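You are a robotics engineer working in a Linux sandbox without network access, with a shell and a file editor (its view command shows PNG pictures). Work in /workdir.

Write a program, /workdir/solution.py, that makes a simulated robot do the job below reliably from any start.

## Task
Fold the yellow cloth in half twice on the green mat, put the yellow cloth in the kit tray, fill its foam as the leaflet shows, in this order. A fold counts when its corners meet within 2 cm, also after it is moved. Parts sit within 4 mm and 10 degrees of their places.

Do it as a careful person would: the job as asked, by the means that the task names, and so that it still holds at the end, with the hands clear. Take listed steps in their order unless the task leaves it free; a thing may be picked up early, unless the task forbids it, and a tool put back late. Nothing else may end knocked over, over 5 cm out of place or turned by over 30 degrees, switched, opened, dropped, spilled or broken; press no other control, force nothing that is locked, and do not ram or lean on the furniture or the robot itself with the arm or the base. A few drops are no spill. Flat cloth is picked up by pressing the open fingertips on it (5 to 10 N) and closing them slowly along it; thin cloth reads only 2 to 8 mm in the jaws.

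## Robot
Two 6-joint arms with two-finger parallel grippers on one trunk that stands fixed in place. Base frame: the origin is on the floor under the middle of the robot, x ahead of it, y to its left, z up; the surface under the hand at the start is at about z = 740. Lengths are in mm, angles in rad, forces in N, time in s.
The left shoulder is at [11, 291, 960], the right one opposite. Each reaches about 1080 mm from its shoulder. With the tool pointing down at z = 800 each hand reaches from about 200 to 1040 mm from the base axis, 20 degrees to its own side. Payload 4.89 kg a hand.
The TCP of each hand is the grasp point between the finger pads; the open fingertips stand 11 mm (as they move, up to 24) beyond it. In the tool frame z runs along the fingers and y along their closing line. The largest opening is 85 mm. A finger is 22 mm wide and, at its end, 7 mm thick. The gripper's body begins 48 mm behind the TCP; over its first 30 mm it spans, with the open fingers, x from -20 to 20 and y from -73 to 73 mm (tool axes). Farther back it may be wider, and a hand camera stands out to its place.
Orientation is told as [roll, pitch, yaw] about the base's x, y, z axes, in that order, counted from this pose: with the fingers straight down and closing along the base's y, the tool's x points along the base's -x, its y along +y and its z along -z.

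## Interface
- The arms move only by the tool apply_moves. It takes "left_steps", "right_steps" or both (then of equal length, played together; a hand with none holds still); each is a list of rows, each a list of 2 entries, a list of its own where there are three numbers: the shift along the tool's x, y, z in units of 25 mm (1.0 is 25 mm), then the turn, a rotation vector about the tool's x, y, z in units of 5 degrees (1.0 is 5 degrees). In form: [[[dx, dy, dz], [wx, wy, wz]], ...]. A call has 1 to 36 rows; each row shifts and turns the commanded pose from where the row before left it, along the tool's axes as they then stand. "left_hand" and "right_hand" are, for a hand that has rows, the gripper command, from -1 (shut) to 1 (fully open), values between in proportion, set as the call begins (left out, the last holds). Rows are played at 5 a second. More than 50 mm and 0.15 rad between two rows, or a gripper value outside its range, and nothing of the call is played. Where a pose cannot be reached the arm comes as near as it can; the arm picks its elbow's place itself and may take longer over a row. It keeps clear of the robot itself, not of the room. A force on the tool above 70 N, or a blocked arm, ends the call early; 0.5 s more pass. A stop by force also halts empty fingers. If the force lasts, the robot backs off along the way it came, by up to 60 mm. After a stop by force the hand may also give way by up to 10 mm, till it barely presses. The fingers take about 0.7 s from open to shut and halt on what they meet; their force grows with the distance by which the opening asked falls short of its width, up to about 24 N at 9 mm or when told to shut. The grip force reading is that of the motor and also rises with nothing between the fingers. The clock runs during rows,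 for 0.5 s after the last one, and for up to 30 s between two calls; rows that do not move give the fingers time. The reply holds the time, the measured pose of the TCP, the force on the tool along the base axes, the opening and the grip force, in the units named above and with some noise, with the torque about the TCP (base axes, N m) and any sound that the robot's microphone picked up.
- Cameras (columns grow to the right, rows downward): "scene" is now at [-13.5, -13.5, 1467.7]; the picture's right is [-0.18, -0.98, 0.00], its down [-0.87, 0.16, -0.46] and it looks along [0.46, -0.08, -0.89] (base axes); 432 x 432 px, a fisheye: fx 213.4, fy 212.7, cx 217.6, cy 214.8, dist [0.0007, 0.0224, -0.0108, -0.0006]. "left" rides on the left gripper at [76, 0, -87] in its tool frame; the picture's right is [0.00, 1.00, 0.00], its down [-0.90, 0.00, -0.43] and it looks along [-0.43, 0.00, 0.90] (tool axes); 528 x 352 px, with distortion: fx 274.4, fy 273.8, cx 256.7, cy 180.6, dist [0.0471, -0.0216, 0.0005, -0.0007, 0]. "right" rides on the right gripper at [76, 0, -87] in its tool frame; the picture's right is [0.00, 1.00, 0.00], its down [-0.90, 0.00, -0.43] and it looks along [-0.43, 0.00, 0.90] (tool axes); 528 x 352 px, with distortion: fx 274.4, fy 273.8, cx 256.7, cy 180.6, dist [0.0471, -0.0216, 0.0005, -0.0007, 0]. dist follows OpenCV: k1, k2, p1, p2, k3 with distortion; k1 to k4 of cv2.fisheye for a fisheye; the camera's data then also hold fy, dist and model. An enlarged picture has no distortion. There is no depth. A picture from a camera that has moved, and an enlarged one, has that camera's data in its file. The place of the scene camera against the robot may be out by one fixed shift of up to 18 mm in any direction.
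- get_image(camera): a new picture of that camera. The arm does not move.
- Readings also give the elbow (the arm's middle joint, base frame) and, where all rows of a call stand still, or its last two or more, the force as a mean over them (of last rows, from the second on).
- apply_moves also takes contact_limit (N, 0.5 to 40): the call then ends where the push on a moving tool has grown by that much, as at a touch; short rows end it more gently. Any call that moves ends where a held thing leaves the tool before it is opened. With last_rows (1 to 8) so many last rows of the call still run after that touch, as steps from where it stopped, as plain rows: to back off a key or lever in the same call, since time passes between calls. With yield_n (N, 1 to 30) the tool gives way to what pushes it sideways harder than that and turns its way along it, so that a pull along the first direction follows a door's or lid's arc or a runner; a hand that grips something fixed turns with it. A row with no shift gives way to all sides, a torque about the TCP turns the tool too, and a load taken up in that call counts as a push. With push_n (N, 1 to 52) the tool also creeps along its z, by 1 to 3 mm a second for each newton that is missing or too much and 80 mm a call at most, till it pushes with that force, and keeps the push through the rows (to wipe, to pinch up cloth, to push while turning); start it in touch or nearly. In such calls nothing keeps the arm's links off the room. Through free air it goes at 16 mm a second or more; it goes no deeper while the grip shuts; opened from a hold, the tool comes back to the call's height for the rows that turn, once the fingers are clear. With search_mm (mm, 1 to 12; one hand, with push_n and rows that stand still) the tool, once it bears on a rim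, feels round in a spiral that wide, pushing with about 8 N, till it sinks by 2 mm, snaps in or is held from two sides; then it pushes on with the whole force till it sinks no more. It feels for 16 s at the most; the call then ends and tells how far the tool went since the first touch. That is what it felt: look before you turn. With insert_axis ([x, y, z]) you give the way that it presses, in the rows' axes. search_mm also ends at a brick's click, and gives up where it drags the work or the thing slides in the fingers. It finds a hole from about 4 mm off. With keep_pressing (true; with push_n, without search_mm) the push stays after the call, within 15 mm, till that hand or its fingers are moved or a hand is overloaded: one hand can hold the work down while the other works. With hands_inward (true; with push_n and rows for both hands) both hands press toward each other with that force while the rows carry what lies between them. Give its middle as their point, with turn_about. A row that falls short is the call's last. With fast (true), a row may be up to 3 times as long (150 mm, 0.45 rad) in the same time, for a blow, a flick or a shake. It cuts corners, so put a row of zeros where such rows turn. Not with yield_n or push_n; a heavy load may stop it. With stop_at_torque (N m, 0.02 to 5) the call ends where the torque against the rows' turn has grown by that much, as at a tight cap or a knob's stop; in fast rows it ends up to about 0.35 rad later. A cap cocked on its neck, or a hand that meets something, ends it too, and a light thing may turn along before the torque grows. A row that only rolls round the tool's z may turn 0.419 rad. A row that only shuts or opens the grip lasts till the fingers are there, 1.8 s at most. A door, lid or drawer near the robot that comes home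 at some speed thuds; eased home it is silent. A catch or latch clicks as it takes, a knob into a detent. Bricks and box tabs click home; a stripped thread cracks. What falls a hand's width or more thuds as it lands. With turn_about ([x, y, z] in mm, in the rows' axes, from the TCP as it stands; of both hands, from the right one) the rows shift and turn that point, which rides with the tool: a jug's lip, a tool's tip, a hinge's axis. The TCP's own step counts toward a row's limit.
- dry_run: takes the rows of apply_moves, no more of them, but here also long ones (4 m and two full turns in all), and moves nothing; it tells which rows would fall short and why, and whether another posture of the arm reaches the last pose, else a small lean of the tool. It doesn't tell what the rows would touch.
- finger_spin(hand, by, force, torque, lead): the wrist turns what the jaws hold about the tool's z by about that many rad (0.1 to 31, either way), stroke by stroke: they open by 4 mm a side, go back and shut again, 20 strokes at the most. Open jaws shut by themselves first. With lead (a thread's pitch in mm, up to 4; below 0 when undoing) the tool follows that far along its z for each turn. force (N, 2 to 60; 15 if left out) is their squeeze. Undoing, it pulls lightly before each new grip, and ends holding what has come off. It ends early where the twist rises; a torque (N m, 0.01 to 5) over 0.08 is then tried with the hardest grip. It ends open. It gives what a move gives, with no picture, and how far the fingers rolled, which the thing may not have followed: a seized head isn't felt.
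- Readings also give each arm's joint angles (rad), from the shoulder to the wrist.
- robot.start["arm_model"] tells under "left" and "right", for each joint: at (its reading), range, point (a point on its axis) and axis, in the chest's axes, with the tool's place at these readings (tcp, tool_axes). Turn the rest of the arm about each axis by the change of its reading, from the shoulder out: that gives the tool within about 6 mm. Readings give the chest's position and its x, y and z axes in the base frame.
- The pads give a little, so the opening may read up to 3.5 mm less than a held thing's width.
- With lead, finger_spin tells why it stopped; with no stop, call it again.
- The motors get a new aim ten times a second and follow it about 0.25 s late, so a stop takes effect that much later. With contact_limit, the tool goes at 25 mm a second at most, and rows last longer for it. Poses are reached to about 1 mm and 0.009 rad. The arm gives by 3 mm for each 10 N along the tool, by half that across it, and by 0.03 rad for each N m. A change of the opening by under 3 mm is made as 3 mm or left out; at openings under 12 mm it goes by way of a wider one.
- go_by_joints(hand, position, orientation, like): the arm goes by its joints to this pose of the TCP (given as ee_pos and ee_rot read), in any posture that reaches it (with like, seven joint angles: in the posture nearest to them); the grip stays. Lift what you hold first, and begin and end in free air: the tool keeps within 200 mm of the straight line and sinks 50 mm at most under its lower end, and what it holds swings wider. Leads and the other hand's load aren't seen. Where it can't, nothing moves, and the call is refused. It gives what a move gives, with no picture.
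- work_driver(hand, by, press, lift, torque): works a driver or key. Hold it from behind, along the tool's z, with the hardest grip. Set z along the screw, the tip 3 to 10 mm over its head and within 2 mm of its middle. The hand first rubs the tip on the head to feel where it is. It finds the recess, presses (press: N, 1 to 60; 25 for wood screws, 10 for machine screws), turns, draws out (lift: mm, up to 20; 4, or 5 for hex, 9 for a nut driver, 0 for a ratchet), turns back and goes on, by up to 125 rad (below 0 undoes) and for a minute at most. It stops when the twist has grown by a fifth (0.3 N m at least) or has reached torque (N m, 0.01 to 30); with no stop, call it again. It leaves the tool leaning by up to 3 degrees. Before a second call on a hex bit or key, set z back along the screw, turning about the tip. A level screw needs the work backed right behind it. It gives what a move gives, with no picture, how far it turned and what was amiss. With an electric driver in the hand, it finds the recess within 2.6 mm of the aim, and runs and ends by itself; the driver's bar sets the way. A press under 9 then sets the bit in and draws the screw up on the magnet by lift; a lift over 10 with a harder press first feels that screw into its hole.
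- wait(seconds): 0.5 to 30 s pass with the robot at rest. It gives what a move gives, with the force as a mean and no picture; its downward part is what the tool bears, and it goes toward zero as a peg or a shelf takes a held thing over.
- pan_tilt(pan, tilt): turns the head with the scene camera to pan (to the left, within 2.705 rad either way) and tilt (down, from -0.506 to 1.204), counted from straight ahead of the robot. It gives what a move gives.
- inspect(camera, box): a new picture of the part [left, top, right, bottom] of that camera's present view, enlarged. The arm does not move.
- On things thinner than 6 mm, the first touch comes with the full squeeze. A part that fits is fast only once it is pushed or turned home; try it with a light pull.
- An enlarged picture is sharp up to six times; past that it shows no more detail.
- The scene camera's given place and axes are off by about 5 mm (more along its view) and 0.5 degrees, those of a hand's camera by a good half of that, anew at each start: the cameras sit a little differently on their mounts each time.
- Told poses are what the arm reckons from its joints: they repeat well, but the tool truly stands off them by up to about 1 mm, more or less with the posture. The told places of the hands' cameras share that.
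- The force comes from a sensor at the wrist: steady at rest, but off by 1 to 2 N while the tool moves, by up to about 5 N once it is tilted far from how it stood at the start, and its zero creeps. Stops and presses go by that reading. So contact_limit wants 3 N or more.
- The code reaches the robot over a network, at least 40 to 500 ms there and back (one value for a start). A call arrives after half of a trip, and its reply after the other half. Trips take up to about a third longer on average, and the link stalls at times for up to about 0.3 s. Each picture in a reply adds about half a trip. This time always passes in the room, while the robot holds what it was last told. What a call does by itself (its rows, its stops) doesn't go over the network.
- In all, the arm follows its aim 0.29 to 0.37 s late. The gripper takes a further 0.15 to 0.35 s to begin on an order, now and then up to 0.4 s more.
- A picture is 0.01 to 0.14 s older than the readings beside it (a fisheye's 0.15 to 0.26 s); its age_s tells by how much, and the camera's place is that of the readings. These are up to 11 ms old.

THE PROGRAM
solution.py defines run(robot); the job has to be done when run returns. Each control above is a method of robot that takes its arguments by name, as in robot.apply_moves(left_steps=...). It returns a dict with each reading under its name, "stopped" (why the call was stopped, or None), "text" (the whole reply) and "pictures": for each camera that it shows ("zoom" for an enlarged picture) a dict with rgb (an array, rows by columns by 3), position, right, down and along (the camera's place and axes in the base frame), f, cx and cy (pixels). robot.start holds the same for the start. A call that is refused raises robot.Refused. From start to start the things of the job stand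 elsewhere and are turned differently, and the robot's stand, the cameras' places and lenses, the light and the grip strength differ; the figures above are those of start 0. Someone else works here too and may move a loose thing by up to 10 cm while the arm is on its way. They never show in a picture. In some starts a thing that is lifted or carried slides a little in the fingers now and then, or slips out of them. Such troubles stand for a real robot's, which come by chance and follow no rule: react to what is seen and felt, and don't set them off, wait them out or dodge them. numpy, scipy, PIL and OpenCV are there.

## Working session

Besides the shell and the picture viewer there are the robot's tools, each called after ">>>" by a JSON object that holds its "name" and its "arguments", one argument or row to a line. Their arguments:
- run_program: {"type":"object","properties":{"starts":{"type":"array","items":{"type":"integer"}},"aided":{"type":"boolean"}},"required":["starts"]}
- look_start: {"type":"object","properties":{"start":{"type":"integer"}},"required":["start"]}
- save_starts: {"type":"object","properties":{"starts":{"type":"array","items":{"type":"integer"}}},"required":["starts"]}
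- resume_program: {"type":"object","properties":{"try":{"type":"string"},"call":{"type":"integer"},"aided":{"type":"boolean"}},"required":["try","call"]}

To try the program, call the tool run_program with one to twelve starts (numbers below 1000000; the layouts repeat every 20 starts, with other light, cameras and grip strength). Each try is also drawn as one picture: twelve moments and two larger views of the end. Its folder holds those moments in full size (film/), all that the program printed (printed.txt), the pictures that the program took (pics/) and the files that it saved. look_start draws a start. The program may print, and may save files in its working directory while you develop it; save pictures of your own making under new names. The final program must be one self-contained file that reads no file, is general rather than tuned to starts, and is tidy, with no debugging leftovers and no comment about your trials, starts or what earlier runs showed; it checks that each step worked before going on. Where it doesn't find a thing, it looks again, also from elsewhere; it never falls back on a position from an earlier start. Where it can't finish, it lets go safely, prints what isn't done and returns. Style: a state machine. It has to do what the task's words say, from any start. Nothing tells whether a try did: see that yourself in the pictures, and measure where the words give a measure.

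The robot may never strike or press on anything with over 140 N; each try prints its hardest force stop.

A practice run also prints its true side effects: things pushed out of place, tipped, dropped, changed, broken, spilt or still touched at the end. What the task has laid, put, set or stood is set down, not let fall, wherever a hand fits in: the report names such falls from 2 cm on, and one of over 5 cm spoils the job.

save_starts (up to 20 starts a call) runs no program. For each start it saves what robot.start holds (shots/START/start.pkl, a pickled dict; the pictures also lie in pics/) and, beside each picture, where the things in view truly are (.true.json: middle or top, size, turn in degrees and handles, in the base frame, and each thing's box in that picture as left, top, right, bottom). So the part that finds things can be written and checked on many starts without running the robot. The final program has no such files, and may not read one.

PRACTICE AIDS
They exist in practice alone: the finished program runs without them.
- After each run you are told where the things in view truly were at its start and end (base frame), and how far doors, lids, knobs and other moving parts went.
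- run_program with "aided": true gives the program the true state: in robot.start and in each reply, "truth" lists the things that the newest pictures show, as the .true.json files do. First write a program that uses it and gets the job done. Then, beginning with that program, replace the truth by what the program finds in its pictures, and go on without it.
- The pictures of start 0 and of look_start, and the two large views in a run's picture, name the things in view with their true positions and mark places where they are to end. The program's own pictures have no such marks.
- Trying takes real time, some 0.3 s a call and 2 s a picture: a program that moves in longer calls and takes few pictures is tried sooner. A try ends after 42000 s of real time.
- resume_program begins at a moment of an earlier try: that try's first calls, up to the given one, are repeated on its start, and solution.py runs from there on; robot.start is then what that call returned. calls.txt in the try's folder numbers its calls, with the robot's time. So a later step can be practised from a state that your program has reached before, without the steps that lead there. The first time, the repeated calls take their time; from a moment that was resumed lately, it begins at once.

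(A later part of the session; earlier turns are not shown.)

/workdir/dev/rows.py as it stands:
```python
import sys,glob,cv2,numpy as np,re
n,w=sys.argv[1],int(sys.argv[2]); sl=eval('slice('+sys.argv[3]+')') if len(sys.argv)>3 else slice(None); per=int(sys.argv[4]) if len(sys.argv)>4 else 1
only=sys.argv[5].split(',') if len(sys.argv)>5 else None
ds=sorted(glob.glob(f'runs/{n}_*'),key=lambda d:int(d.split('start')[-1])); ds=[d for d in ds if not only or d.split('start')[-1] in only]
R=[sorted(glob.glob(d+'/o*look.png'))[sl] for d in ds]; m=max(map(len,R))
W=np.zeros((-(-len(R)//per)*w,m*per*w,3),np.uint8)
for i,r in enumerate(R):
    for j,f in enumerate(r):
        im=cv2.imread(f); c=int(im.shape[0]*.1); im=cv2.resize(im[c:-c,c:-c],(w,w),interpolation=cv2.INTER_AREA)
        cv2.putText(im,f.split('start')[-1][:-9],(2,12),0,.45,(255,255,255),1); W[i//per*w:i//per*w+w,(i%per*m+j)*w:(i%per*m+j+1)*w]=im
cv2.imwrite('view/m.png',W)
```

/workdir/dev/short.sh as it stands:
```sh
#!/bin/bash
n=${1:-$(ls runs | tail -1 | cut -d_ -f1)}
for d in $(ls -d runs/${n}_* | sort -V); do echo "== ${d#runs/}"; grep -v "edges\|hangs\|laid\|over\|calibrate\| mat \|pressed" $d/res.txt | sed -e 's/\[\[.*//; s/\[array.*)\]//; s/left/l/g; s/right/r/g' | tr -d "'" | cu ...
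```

>>> {"name": "run_program", "arguments": {
  "starts": [0,1,2,4,6,8,9,10,11,12],
  "aided": true
}}

```text
start 0: the program ran to its end; ended at 79 s after 41 calls; force stops 0; side effects: none; picture: runs/080_start0/film.png
truly, at the start (base frame, mm): yellow cloth middle [771.0, 245.0, 759.0], its own corners [[745.0, 285.0, 748.0], [690.0, 237.0, 745.0], [881.0, 188.0, 745.0], [884.0, 318.0, 745.0]], 31% lying open; green mat top [775.0, 180.0, 744.0], turned 90.0 degrees; kit tray top [680.0, -190.0, 744.0], turned -90.0 degrees; blue spray bottle middle [791.0, -335.0, 789.0], turned -42.0 degrees; red primer bottle middle [868.0, -366.0, 774.0], turned -27.0 degrees; green wax tube middle [481.0, -212.0, 780.0], turned 6.0 degrees; pocket squeegee middle [609.0, -345.0, 789.0], turned -90.0 degrees; felt block middle [708.0, -438.0, 770.0], turned 129.0 degrees; kit tray middle [730.0, -190.0, 755.0], turned -90.0 degrees
truly, at the end (base frame, mm): yellow cloth middle [745.0, 104.0, 748.0], its own corners [[599.0, 242.0, 745.0], [621.0, -44.0, 745.0], [816.0, 40.0, 748.0], [808.0, 249.0, 745.0]], 79% lying open; green mat top [775.0, 180.0, 744.0], turned 90.0 degrees; kit tray top [680.0, -190.0, 744.0], turned -90.0 degrees; kit tray middle [730.0, -190.0, 755.0], turned -90.0 degrees; cleaning kit leaflet middle [1030.0, -302.0, 873.0], turned -91.0 degrees

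start 1: the program ran to its end; ended at 430 s after 183 calls; force stops 0; side effects: none; picture: runs/080_start1/film.png
truly, at the start (base frame, mm): yellow cloth middle [739.0, 270.0, 762.0], its own corners [[701.0, 306.0, 745.0], [654.0, 249.0, 745.0], [836.0, 223.0, 745.0], [853.0, 340.0, 745.0]], 34% lying open; green mat top [725.0, 180.0, 744.0], turned 90.0 degrees; kit tray top [630.0, -190.0, 744.0], turned -90.0 degrees; blue spray bottle middle [658.0, -406.0, 789.0], turned -98.0 degrees; red primer bottle middle [781.0, -449.0, 774.0], turned 80.0 degrees; green wax tube middle [827.0, -351.0, 780.0], turned 20.0 degrees; pocket squeegee middle [559.0, -345.0, 789.0], turned -90.0 degrees; felt block middle [478.0, -296.0, 770.0], turned 130.0 degrees; kit tray middle [680.0, -190.0, 755.0], turned -90.0 degrees
truly, at the end (base frame, mm): yellow cloth middle [689.0, 110.0, 754.0], its own corners [[589.0, 116.0, 745.0], [727.0, 128.0, 749.0], [623.0, 26.0, 750.0], [623.0, 10.0, 745.0]], 32% lying open; green mat top [725.0, 180.0, 744.0], turned 90.0 degrees; kit tray top [630.0, -190.0, 744.0], turned -90.0 degrees; blue spray bottle middle [658.0, -406.0, 789.0], turned -98.0 degrees; red primer bottle middle [781.0, -449.0, 774.0], turned 80.0 degrees; green wax tube middle [827.0, -351.0, 780.0], turned 20.0 degrees; pocket squeegee middle [559.0, -345.0, 789.0], turned -90.0 degrees; felt block middle [478.0, -296.0, 770.0], turned 130.0 degrees; kit tray middle [680.0, -190.0, 755.0], turned -90.0 degrees

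start 2: the program ran to its end; ended at 349 s after 167 calls; force stops 0; side effects: microfibre is still touched; picture: runs/080_start2/film.png
truly, at the start (base frame, mm): yellow cloth middle [789.0, 172.0, 758.0], its own corners [[770.0, 223.0, 749.0], [709.0, 186.0, 745.0], [861.0, 69.0, 745.0], [906.0, 220.0, 746.0]], 37% lying open; green mat top [725.0, 180.0, 744.0], turned 90.0 degrees; kit tray top [630.0, -190.0, 744.0], turned -90.0 degrees; blue spray bottle middle [625.0, -346.0, 789.0], turned 179.0 degrees; red primer bottle middle [770.0, -385.0, 774.0], turned 57.0 degrees; green wax tube middle [443.0, -239.0, 780.0], turned 16.0 degrees; pocket squeegee middle [559.0, -345.0, 789.0], turned -90.0 degrees; felt block middle [677.0, -472.0, 770.0], turned -126.0 degrees; kit tray middle [680.0, -190.0, 755.0], turned -90.0 degrees
truly, at the end (base frame, mm): yellow cloth middle [707.0, 75.0, 747.0], its own corners [[853.0, 8.0, 745.0], [586.0, 8.0, 754.0], [587.0, 15.0, 757.0], [850.0, 6.0, 745.0]], 48% lying open; green mat top [725.0, 180.0, 744.0], turned 90.0 degrees; kit tray top [630.0, -190.0, 744.0], turned -90.0 degrees; green wax tube middle [443.0, -239.0, 780.0], turned 16.0 degrees; kit tray middle [680.0, -190.0, 755.0], turned -90.0 degrees

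start 4: the program ran to its end; ended at 424 s after 200 calls; force stops 0; side effects: none; picture: runs/080_start4/film.png
truly, at the start (base frame, mm): yellow cloth middle [736.0, 213.0, 761.0], its own corners [[699.0, 258.0, 745.0], [664.0, 195.0, 745.0], [850.0, 216.0, 745.0], [798.0, 338.0, 745.0]], 30% lying open; green mat top [675.0, 180.0, 744.0], turned 90.0 degrees; kit tray top [580.0, -190.0, 744.0], turned -90.0 degrees; blue spray bottle middle [733.0, -427.0, 789.0], turned -82.0 degrees; red primer bottle middle [759.0, -358.0, 774.0], turned 19.0 degrees; green wax tube middle [562.0, -344.0, 780.0], turned -133.0 degrees; pocket squeegee middle [509.0, -345.0, 789.0], turned -90.0 degrees; felt block middle [659.0, -347.0, 770.0], turned -109.0 degrees; kit tray middle [630.0, -190.0, 755.0], turned -90.0 degrees
truly, at the end (base frame, mm): yellow cloth middle [626.0, 120.0, 747.0], its own corners [[577.0, 265.0, 745.0], [573.0, -14.0, 752.0], [752.0, -25.0, 758.0], [759.0, 263.0, 745.0]], 79% lying open; green mat top [675.0, 180.0, 744.0], turned 90.0 degrees; kit tray top [580.0, -190.0, 744.0], turned -90.0 degrees; green wax tube middle [562.0, -344.0, 780.0], turned -133.0 degrees; pocket squeegee middle [509.0, -345.0, 789.0], turned -90.0 degrees; felt block middle [659.0, -347.0, 770.0], turned -109.0 degrees; kit tray middle [630.0, -190.0, 755.0], turned -90.0 degrees

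start 6: the program ran to its end; ended at 204 s after 93 calls; force stops 0; side effects: microfibre is still touched; picture: runs/080_start6/film.png
truly, at the start (base frame, mm): yellow cloth middle [854.0, 152.0, 758.0], its own corners [[821.0, 198.0, 749.0], [773.0, 145.0, 745.0], [957.0, 91.0, 745.0], [954.0, 240.0, 747.0]], 35% lying open; green mat top [775.0, 80.0, 744.0], turned 90.0 degrees; kit tray top [680.0, -290.0, 744.0], turned -90.0 degrees; blue spray bottle middle [806.0, -470.0, 789.0], turned -100.0 degrees; red primer bottle middle [874.0, -468.0, 774.0], turned 58.0 degrees; green wax tube middle [722.0, -473.0, 780.0], turned -132.0 degrees; pocket squeegee middle [609.0, -445.0, 789.0], turned -90.0 degrees; felt block middle [862.0, -530.0, 770.0], turned -168.0 degrees; kit tray middle [730.0, -290.0, 755.0], turned -90.0 degrees
truly, at the end (base frame, mm): yellow cloth middle [752.0, -108.0, 829.0], its own corners [[899.0, -117.0, 762.0], [608.0, -109.0, 765.0], [608.0, -111.0, 763.0], [898.0, -123.0, 768.0]], 11% lying open; green mat top [775.0, 80.0, 744.0], turned 90.0 degrees; kit tray top [680.0, -290.0, 744.0], turned -90.0 degrees; blue spray bottle middle [806.0, -470.0, 789.0], turned -100.0 degrees; red primer bottle middle [874.0, -468.0, 774.0], turned 58.0 degrees; green wax tube middle [722.0, -473.0, 780.0], turned -132.0 degrees; pocket squeegee middle [609.0, -445.0, 789.0], turned -90.0 degrees; felt block middle [862.0, -530.0, 770.0], turned -168.0 degrees; kit tray middle [730.0, -290.0, 755.0], turned -90.0 degrees; cleaning kit leaflet middle [1014.0, -390.0, 873.0], turned -90.0 degrees

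start 8: the program ran to its end; ended at 312 s after 154 calls; force stops 0; side effects: none; picture: runs/080_start8/film.png
truly, at the start (base frame, mm): yellow cloth middle [698.0, 249.0, 759.0], its own corners [[672.0, 286.0, 745.0], [611.0, 240.0, 745.0], [788.0, 169.0, 745.0], [808.0, 329.0, 745.0]], 37% lying open; green mat top [725.0, 130.0, 744.0], turned 90.0 degrees; kit tray top [630.0, -240.0, 744.0], turned -90.0 degrees; blue spray bottle middle [698.0, -439.0, 789.0], turned -10.0 degrees; red primer bottle middle [774.0, -457.0, 774.0], turned -23.0 degrees; green wax tube middle [704.0, -530.0, 780.0], turned -162.0 degrees; pocket squeegee middle [559.0, -395.0, 789.0], turned -90.0 degrees; felt block middle [633.0, -402.0, 770.0], turned 83.0 degrees
truly, at the end (base frame, mm): yellow cloth middle [689.0, 42.0, 750.0], its own corners [[606.0, -14.0, 748.0], [635.0, -15.0, 753.0], [619.0, -25.0, 757.0], [625.0, -27.0, 753.0]], 26% lying open; green mat top [725.0, 130.0, 744.0], turned 90.0 degrees; kit tray top [630.0, -240.0, 744.0], turned -90.0 degrees; blue spray bottle middle [698.0, -439.0, 789.0], turned -10.0 degrees; red primer bottle middle [774.0, -457.0, 774.0], turned -23.0 degrees; green wax tube middle [704.0, -530.0, 780.0], turned -162.0 degrees; pocket squeegee middle [559.0, -395.0, 789.0], turned -90.0 degrees; felt block middle [633.0, -402.0, 770.0], turned 83.0 degrees; kit tray middle [680.0, -240.0, 755.0], turned -90.0 degrees

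start 9: the program ran to its end; ended at 227 s after 103 calls; force stops 0; side effects: none; picture: runs/080_start9/film.png
truly, at the start (base frame, mm): yellow cloth middle [674.0, 271.0, 758.0], its own corners [[657.0, 314.0, 748.0], [591.0, 285.0, 745.0], [753.0, 163.0, 745.0], [802.0, 311.0, 745.0]], 33% lying open; green mat top [675.0, 180.0, 744.0], turned 90.0 degrees; kit tray top [580.0, -190.0, 744.0], turned -90.0 degrees; blue spray bottle middle [605.0, -358.0, 789.0], turned -51.0 degrees; red primer bottle middle [350.0, -285.0, 774.0], turned 3.0 degrees; green wax tube middle [674.0, -349.0, 780.0], turned 54.0 degrees; pocket squeegee middle [509.0, -345.0, 789.0], turned -90.0 degrees; felt block middle [663.0, -451.0, 770.0], turned -61.0 degrees; cleaning kit leaflet middle [897.0, -355.0, 873.0], turned -91.0 degrees; kit tray middle [630.0, -190.0, 755.0], turned -90.0 degrees
truly, at the end (base frame, mm): yellow cloth middle [637.0, 89.0, 756.0], its own corners [[536.0, 51.0, 745.0], [667.0, 196.0, 756.0], [601.0, -3.0, 747.0], [575.0, -20.0, 750.0]], 33% lying open; green mat top [675.0, 180.0, 744.0], turned 90.0 degrees; kit tray top [580.0, -190.0, 744.0], turned -90.0 degrees; blue spray bottle middle [605.0, -358.0, 789.0], turned -51.0 degrees; red primer bottle middle [350.0, -285.0, 774.0], turned 3.0 degrees; green wax tube middle [674.0, -349.0, 780.0], turned 54.0 degrees; pocket squeegee middle [509.0, -345.0, 789.0], turned -90.0 degrees; felt block middle [663.0, -451.0, 770.0], turned -61.0 degrees; kit tray middle [630.0, -190.0, 755.0], turned -90.0 degrees; cleaning kit leaflet middle [897.0, -355.0, 873.0], turned -91.0 degrees

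start 10: the program ran to its end; ended at 250 s after 118 calls; force stops 0; side effects: microfibre is still touched; picture: runs/080_start10/film.png
truly, at the start (base frame, mm): yellow cloth middle [765.0, 160.0, 759.0], its own corners [[732.0, 224.0, 764.0], [683.0, 152.0, 745.0], [863.0, 86.0, 745.0], [898.0, 235.0, 745.0]], 36% lying open; green mat top [725.0, 130.0, 744.0], turned 90.0 degrees; kit tray top [630.0, -240.0, 744.0], turned -90.0 degrees; blue spray bottle middle [762.0, -516.0, 789.0], turned 160.0 degrees; red primer bottle middle [791.0, -411.0, 774.0], turned -31.0 degrees; green wax tube middle [669.0, -463.0, 780.0], turned -139.0 degrees; pocket squeegee middle [559.0, -395.0, 789.0], turned -90.0 degrees; felt block middle [852.0, -409.0, 770.0], turned 109.0 degrees; kit tray middle [680.0, -240.0, 755.0], turned -90.0 degrees
truly, at the end (base frame, mm): yellow cloth middle [708.0, 35.0, 747.0], its own corners [[855.0, -33.0, 745.0], [583.0, -27.0, 756.0], [581.0, -24.0, 769.0], [844.0, -28.0, 756.0]], 46% lying open; green mat top [725.0, 130.0, 744.0], turned 90.0 degrees; kit tray top [630.0, -240.0, 744.0], turned -90.0 degrees; red primer bottle middle [791.0, -411.0, 774.0], turned -31.0 degrees; felt block middle [852.0, -409.0, 770.0], turned 109.0 degrees; kit tray middle [680.0, -240.0, 755.0], turned -90.0 degrees

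start 11: the program ran to its end; ended at 357 s after 187 calls; force stops 0; side effects: none; picture: runs/080_start11/film.png
truly, at the start (base frame, mm): yellow cloth middle [712.0, 268.0, 760.0], its own corners [[697.0, 321.0, 745.0], [642.0, 253.0, 745.0], [825.0, 234.0, 745.0], [802.0, 373.0, 745.0]], 31% lying open; green mat top [725.0, 180.0, 744.0], turned 90.0 degrees; kit tray top [630.0, -190.0, 744.0], turned -90.0 degrees; blue spray bottle middle [753.0, -392.0, 789.0], turned 173.0 degrees; red primer bottle middle [735.0, -325.0, 774.0], turned 180.0 degrees; green wax tube middle [492.0, -222.0, 780.0], turned -61.0 degrees; pocket squeegee middle [559.0, -345.0, 789.0], turned -90.0 degrees; felt block middle [501.0, -461.0, 770.0], turned -5.0 degrees; kit tray middle [680.0, -190.0, 755.0], turned -90.0 degrees
truly, at the end (base frame, mm): yellow cloth middle [701.0, 76.0, 751.0], its own corners [[612.0, 22.0, 745.0], [652.0, 2.0, 755.0], [640.0, 9.0, 758.0], [632.0, -1.0, 745.0]], 28% lying open; green mat top [725.0, 180.0, 744.0], turned 90.0 degrees; kit tray top [630.0, -190.0, 744.0], turned -90.0 degrees; blue spray bottle middle [753.0, -392.0, 789.0], turned 173.0 degrees; red primer bottle middle [735.0, -325.0, 774.0], turned 180.0 degrees; green wax tube middle [492.0, -222.0, 780.0], turned -61.0 degrees; pocket squeegee middle [559.0, -345.0, 789.0], turned -90.0 degrees; felt block middle [501.0, -461.0, 770.0], turned -5.0 degrees; kit tray middle [680.0, -190.0, 755.0], turned -90.0 degrees

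start 12: the program ran to its end; ended at 432 s after 187 calls; force stops 0; side effects: none; picture: runs/080_start12/film.png
truly, at the start (base frame, mm): yellow cloth middle [701.0, 238.0, 763.0], its own corners [[696.0, 281.0, 745.0], [611.0, 266.0, 745.0], [772.0, 154.0, 745.0], [843.0, 282.0, 746.0]], 33% lying open; green mat top [675.0, 180.0, 744.0], turned 90.0 degrees; kit tray top [580.0, -190.0, 744.0], turned -90.0 degrees; blue spray bottle middle [337.0, -281.0, 789.0], turned 79.0 degrees; red primer bottle middle [458.0, -436.0, 774.0], turned 142.0 degrees; green wax tube middle [650.0, -427.0, 780.0], turned 102.0 degrees; pocket squeegee middle [509.0, -345.0, 789.0], turned -90.0 degrees; felt block middle [695.0, -379.0, 770.0], turned -166.0 degrees; kit tray middle [630.0, -190.0, 755.0], turned -90.0 degrees
truly, at the end (base frame, mm): yellow cloth middle [607.0, -191.0, 755.0], its own corners [[525.0, -262.0, 745.0], [531.0, -252.0, 760.0], [528.0, -253.0, 763.0], [568.0, -165.0, 745.0]], 26% lying open; green mat top [675.0, 180.0, 744.0], turned 90.0 degrees; kit tray top [580.0, -190.0, 744.0], turned -90.0 degrees; blue spray bottle middle [337.0, -281.0, 789.0], turned 79.0 degrees; red primer bottle middle [458.0, -436.0, 774.0], turned 142.0 degrees; green wax tube middle [650.0, -427.0, 780.0], turned 102.0 degrees; pocket squeegee middle [509.0, -345.0, 789.0], turned -90.0 degrees; felt block middle [695.0, -379.0, 770.0], turned -166.0 degrees; kit tray middle [630.0, -190.0, 755.0], turned -90.0 degrees; cleaning kit leaflet middle [902.0, -343.0, 873.0], turned -91.0 degrees
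```

```bash
cd /workdir && sed -i 's/grep -v "calibrate/grep -v "edges\\|hangs\\|laid\\|over\\|calibrate/; s/s\/\\\[\\\[.\*\\\]\\\] top\/\/;/s\/\\[\\[.*\/\/;/' dev/short.sh; bash dev/short.sh; python3 dev/rows.py 080 150
```

```text
== 080_start0
3 look 27282 [225. 161.] -8.7 ;18 take {l: (6.4, 15.1)} ;24 look 26316 [256. 158.] 22.6 ;35 take {l: (2.3, 23.8), r: (3.9, 23.8)} ;37 gap 238 1.0 [2.3, 3.2] ;41 FAILED a pose is out of reach;
== 080_start1
3 look 30397 [239. 170.] -9.0 ;19 take {l: (8.2, 17.4)} ;25 look 30011 [245. 158.] 7.8 ;42 take {l: (2.7, 3.7), r: (3.7, 23.0)} ;44 gap 231 1.0 [2.7, 3.1] ;50 look 65996 [253. 287.] 6.1 ;68 take {l: (4.8, 2.4), r: (2.4, 22.7)} ;70 gap 277 -1.0 [2.4, 2.4] ;76 look 70838 [243. 308.] 0.5280567407608032 ;94 take {l: (2.4, 23.1), r: (4.1, 4.0)} ;96 gap 275 1.0 [2.4, 2.4] ;102 look 73710 [256. 307.] 1.0 ;118 take {l: (2.4, 22.7), r: (2.7, 10.2)} ;120 gap 278 -1.0 [2.4, 2.7] ;126 look 72269 [242. 308.] 0.0 ;126 widths 294.0 [299, 299, 300, 303];142 take {l: (2.7, 8.1), r: (3.1, 2.7)} ;151 look 44880 [302. 153.] 0.21620947122573853 ;151 FOLD1 12.2;171 take {l: (6.1, 5.2), r: (9.9, 21.6)} ;177 goal 3.6 [ -4. -68.] [-14. 92.] ;183 look 26579 [196. 185.] 6.4 ;183 FOLD2 157.3;
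== 080_start2
3 look 33078 [234. 176.] -27.4 ;20 take {l: (0.0, 0.7), r: (1.9, 24.6)} ;38 take {l: (6.7, 6.0)} ;40 gap 186 1.0 [3.6, 1.9] ;46 look 56780 [263. 252.] 8.1 ;64 take {l: (8.9, 9.0), r: (4.8, 3.1)} ;66 gap 243 -1.0 [2.9, 2.4] ;72 look 72679 [265. 297.] -1.0 ;90 take {l: (3.1, 3.5), r: (4.8, 3.3)} ;92 gap 275 1.0 [2.9, 3.1] ;98 look 74208 [259. 299.] 2.0 ;116 take {l: (3.6, 5.9), r: (2.4, 23.8)} ;118 gap 271 -1.0 [3.1, 2.4] ;124 look 74500 [257. 302.] 1.6 ;124 widths 295.1 [299, 298, 296, 298];139 take {l: (2.4, 23.5), r: (2.9, 11.3)} ;148 look 44770 [302. 153.] 0.0 ;148 FOLD1 5.4;167 take {l: (0.7, 23.9), r: (4.3, 2.0)} ;167 FAILED the cloth is not in the fingers;
== 080_start4
3 look 26754 [241. 164.] 33.4 ;17 take {l: (10.4, 22.4)} ;23 look 27382 [251. 157.] 11.0 ;39 take {l: (4.5, 7.6), r: (4.0, 5.3)} ;41 gap 135 1.0 [4.0, 2.9] ;47 look 37046 [261. 172.] 5.0 ;63 take {l: (2.9, 3.0), r: (2.9, 3.8)} ;65 gap 210 -1.0 [2.4, 2.4] ;71 look 63506 [262. 281.] 0.0 ;87 take {l: (3.5, 5.7), r: (2.9, 3.0)} ;89 gap 257 1.0 [2.4, 2.9] ;95 look 67108 [255. 290.] 0.5876284837722778 ;112 take {l: (0.0, 18.4), r: (2.9, 6.6)} ;124 take {l: (0.0, 18.1)} ;142 take {l: (5.6, 4.4)} ;144 gap 268 -1.0 [3.2, 2.9] ;150 look 74386 [261. 297.] -0.65478515625 ;169 take {l: (2.4, 22.6), r: (3.2, 10.3)} ;171 gap 273 1.0 [2.4, 2.9] ;177 look 70840 [250. 304.] 0.6160598397254944 ;195 take {l: (3.2, 2.3), r: (2.4, 22.4)} ;197 gap 277 -1.0 [2.4, 2.4] ;200 FAILED the cloth does not lie open;
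== 080_start6
3 look 30294 [225. 187.] -16.0 ;18 take {l: (6.9, 14.0)} ;24 look 29562 [255. 163.] 14.0 ;41 take {l: (4.3, 2.4), r: (5.3, 3.8)} ;43 gap 228 1.0 [2.3, 2.6] ;49 look 65065 [259. 291.] 4.3 ;68 take {l: (2.6, 7.0), r: (2.3, 24.8)} ;70 gap 276 -1.0 [2.6, 2.3] ;76 look 72912 [255. 308.] 2.1 ;76 widths 294.4 [293, 298, 298, 302];91 take {l: (2.6, 5.3), r: (2.6, 6.5)} ;93 FAILED a pose is out of reach;
== 080_start8
3 look 32921 [230. 199.] -23.2 ;19 take {l: (3.1, 5.4), r: (5.9, 10.8)} ;21 gap 231 1.0 [2.8, 2.8] ;27 look 66732 [261. 274.] 5.9 ;43 take {l: (2.8, 4.7), r: (8.4, 17.7)} ;45 gap 250 -1.0 [2.8, 3.1] ;51 look 70774 [266. 299.] -3.0 ;69 take {l: (2.8, 4.5), r: (2.8, 4.5)} ;71 gap 270 1.0 [2.8, 2.8] ;77 look 71944 [255. 308.] 0.0 ;94 take {l: (2.8, 3.3), r: (2.8, 30.4)} ;96 gap 267 -1.0 [2.8, 2.8] ;102 look 71302 [249. 305.] -1.3 ;102 widths 296.2 [297, 296, 296, 300];114 take {l: (2.5, 30.8), r: (2.5, 30.3)} ;123 look 44252 [302. 153.] 0.2170284241437912 ;123 FOLD1 22.3;142 take {l: (3.1, 6.9), r: (3.1, 30.8)} ;148 goal -3.1 [-11. -65.] [-3. 80.5] ;154 look 22904 [160. 156.] 0.0 ;154 FOLD2 29.4;
== 080_start9
3 look 27966 [221. 173.] -28.0 ;20 take {l: (2.4, 28.5), r: (6.7, 9.2)} ;22 gap 245 1.0 [2.4, 2.4] ;28 look 67346 [253. 297.] 7.9 ;43 take {l: (2.4, 28.8), r: (2.4, 28.7)} ;45 gap 274 -1.0 [2.4, 2.4] ;51 look 72560 [255. 303.] 2.1 ;51 widths 293.3 [299, 295, 296, 300];66 take {l: (2.4, 29.1), r: (4.3, 3.0)} ;75 look 43909 [303. 152.] -0.39788818359375 ;75 FOLD1 6.4;91 take {l: (3.1, 28.7), r: (7.9, 18.4)} ;97 goal -0.9240453527727084 [ 0.5 -97. ] [ 3. 58.] ;103 look 28146 [188. 202.] 12.6 ;103 FOLD2 234.9;
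== 080_start10
3 look 33500 [245. 171.] -0.842529296875 ;20 take {l: (2.4, 32.3), r: (3.3, 11.9)} ;22 gap 244 1.0 [2.4, 3.3] ;28 look 68387 [263. 289.] 6.3 ;45 take {l: (2.9, 4.4), r: (2.4, 32.7)} ;47 gap 275 -1.0 [2.9, 2.4] ;53 look 72977 [256. 306.] 1.5 ;72 take {l: (4.0, 3.3), r: (2.9, 3.3)} ;74 gap 274 1.0 [2.4, 2.4] ;80 look 76332 [258. 306.] 0.23290838301181793 ;80 widths 296.0 [300, 299, 297, 301];95 take {l: (2.9, 8.6), r: (2.9, 5.0)} ;104 look 44908 [305. 152.] 0.21539665758609772 ;104 FOLD1 16.3;118 take {l: (0.0, 26.9), r: (2.4, 32.9)} ;118 FAILED the cloth is not in the fingers;
== 080_start11
3 look 27736 [222. 168.] 7.1 ;20 take {l: (6.8, 19.7)} ;26 look 27416 [225. 167.] 4.5 ;42 take {l: (2.8, 4.1), r: (3.6, 6.4)} ;44 gap 224 1.0 [2.8, 3.2] ;50 look 66684 [252. 287.] 7.4 ;67 take {l: (2.4, 30.5), r: (3.2, 3.1)} ;69 gap 275 -1.0 [2.4, 2.4] ;75 look 71849 [256. 306.] -0.5354537963867188 ;95 take {l: (2.8, 10.1), r: (2.8, 9.5)} ;97 gap 278 1.0 [2.8, 2.8] ;103 look 73325 [255. 308.] 0.5456576347351074 ;123 take {l: (2.8, 5.0), r: (2.8, 8.2)} ;125 gap 279 -1.0 [2.8, 2.8] ;131 look 73812 [256. 308.] -0.5354537963867188 ;131 widths 293.6 [297, 299, 299, 303];147 take {l: (2.4, 30.7), r: (2.8, 4.6)} ;156 look 44542 [300. 154.] 0.6295985579490662 ;156 FOLD1 7.1;175 take {l: (4.4, 31.3), r: (2.8, 8.6)} ;181 goal 6.1 [ 9.5 -80. ] [-6.5 69. ] ;187 look 24046 [165. 159.] 0.0 ;187 FOLD2 45.8;
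== 080_start12
3 look 29715 [238. 186.] -35.5 ;22 take {l: (3.6, 5.4), r: (3.6, 34.9)} ;24 gap 230 1.0 [2.4, 3.6] ;30 look 65959 [250. 288.] 8.9 ;48 take {l: (2.4, 15.0), r: (4.4, 4.7)} ;50 gap 270 -1.0 [2.4, 2.4] ;56 look 69999 [241. 302.] 0.23481744527816772 ;74 take {l: (2.4, 34.7), r: (2.7, 7.7)} ;76 gap 276 1.0 [2.4, 2.7] ;82 look 72775 [255. 307.] 0.5509040355682373 ;99 take {l: (2.7, 5.8), r: (2.4, 35.0)} ;101 gap 272 -1.0 [2.7, 2.4] ;107 look 71537 [242. 303.] -0.9992446899414062 ;107 widths 295.1 [300, 298, 298, 299];122 take {l: (2.7, 8.0), r: (2.7, 7.5)} ;131 look 44491 [302. 152.] 0.0 ;131 FOLD1 6.4;148 take {l: (4.4, 34.9), r: (4.1, 35.1)} ;154 goal -2.3 [ -9. -69.] [-3.5 70.5] ;160 look 22477 [152. 158.] -0.45835113525390625 ;160 FOLD2 23.3;179 take {l: (6.5, 24.0), r: (7.7, 27.2)} ;187 look 22276 [166. 150.] 0.4696269929409027 ;187 STOW 106.1;
```

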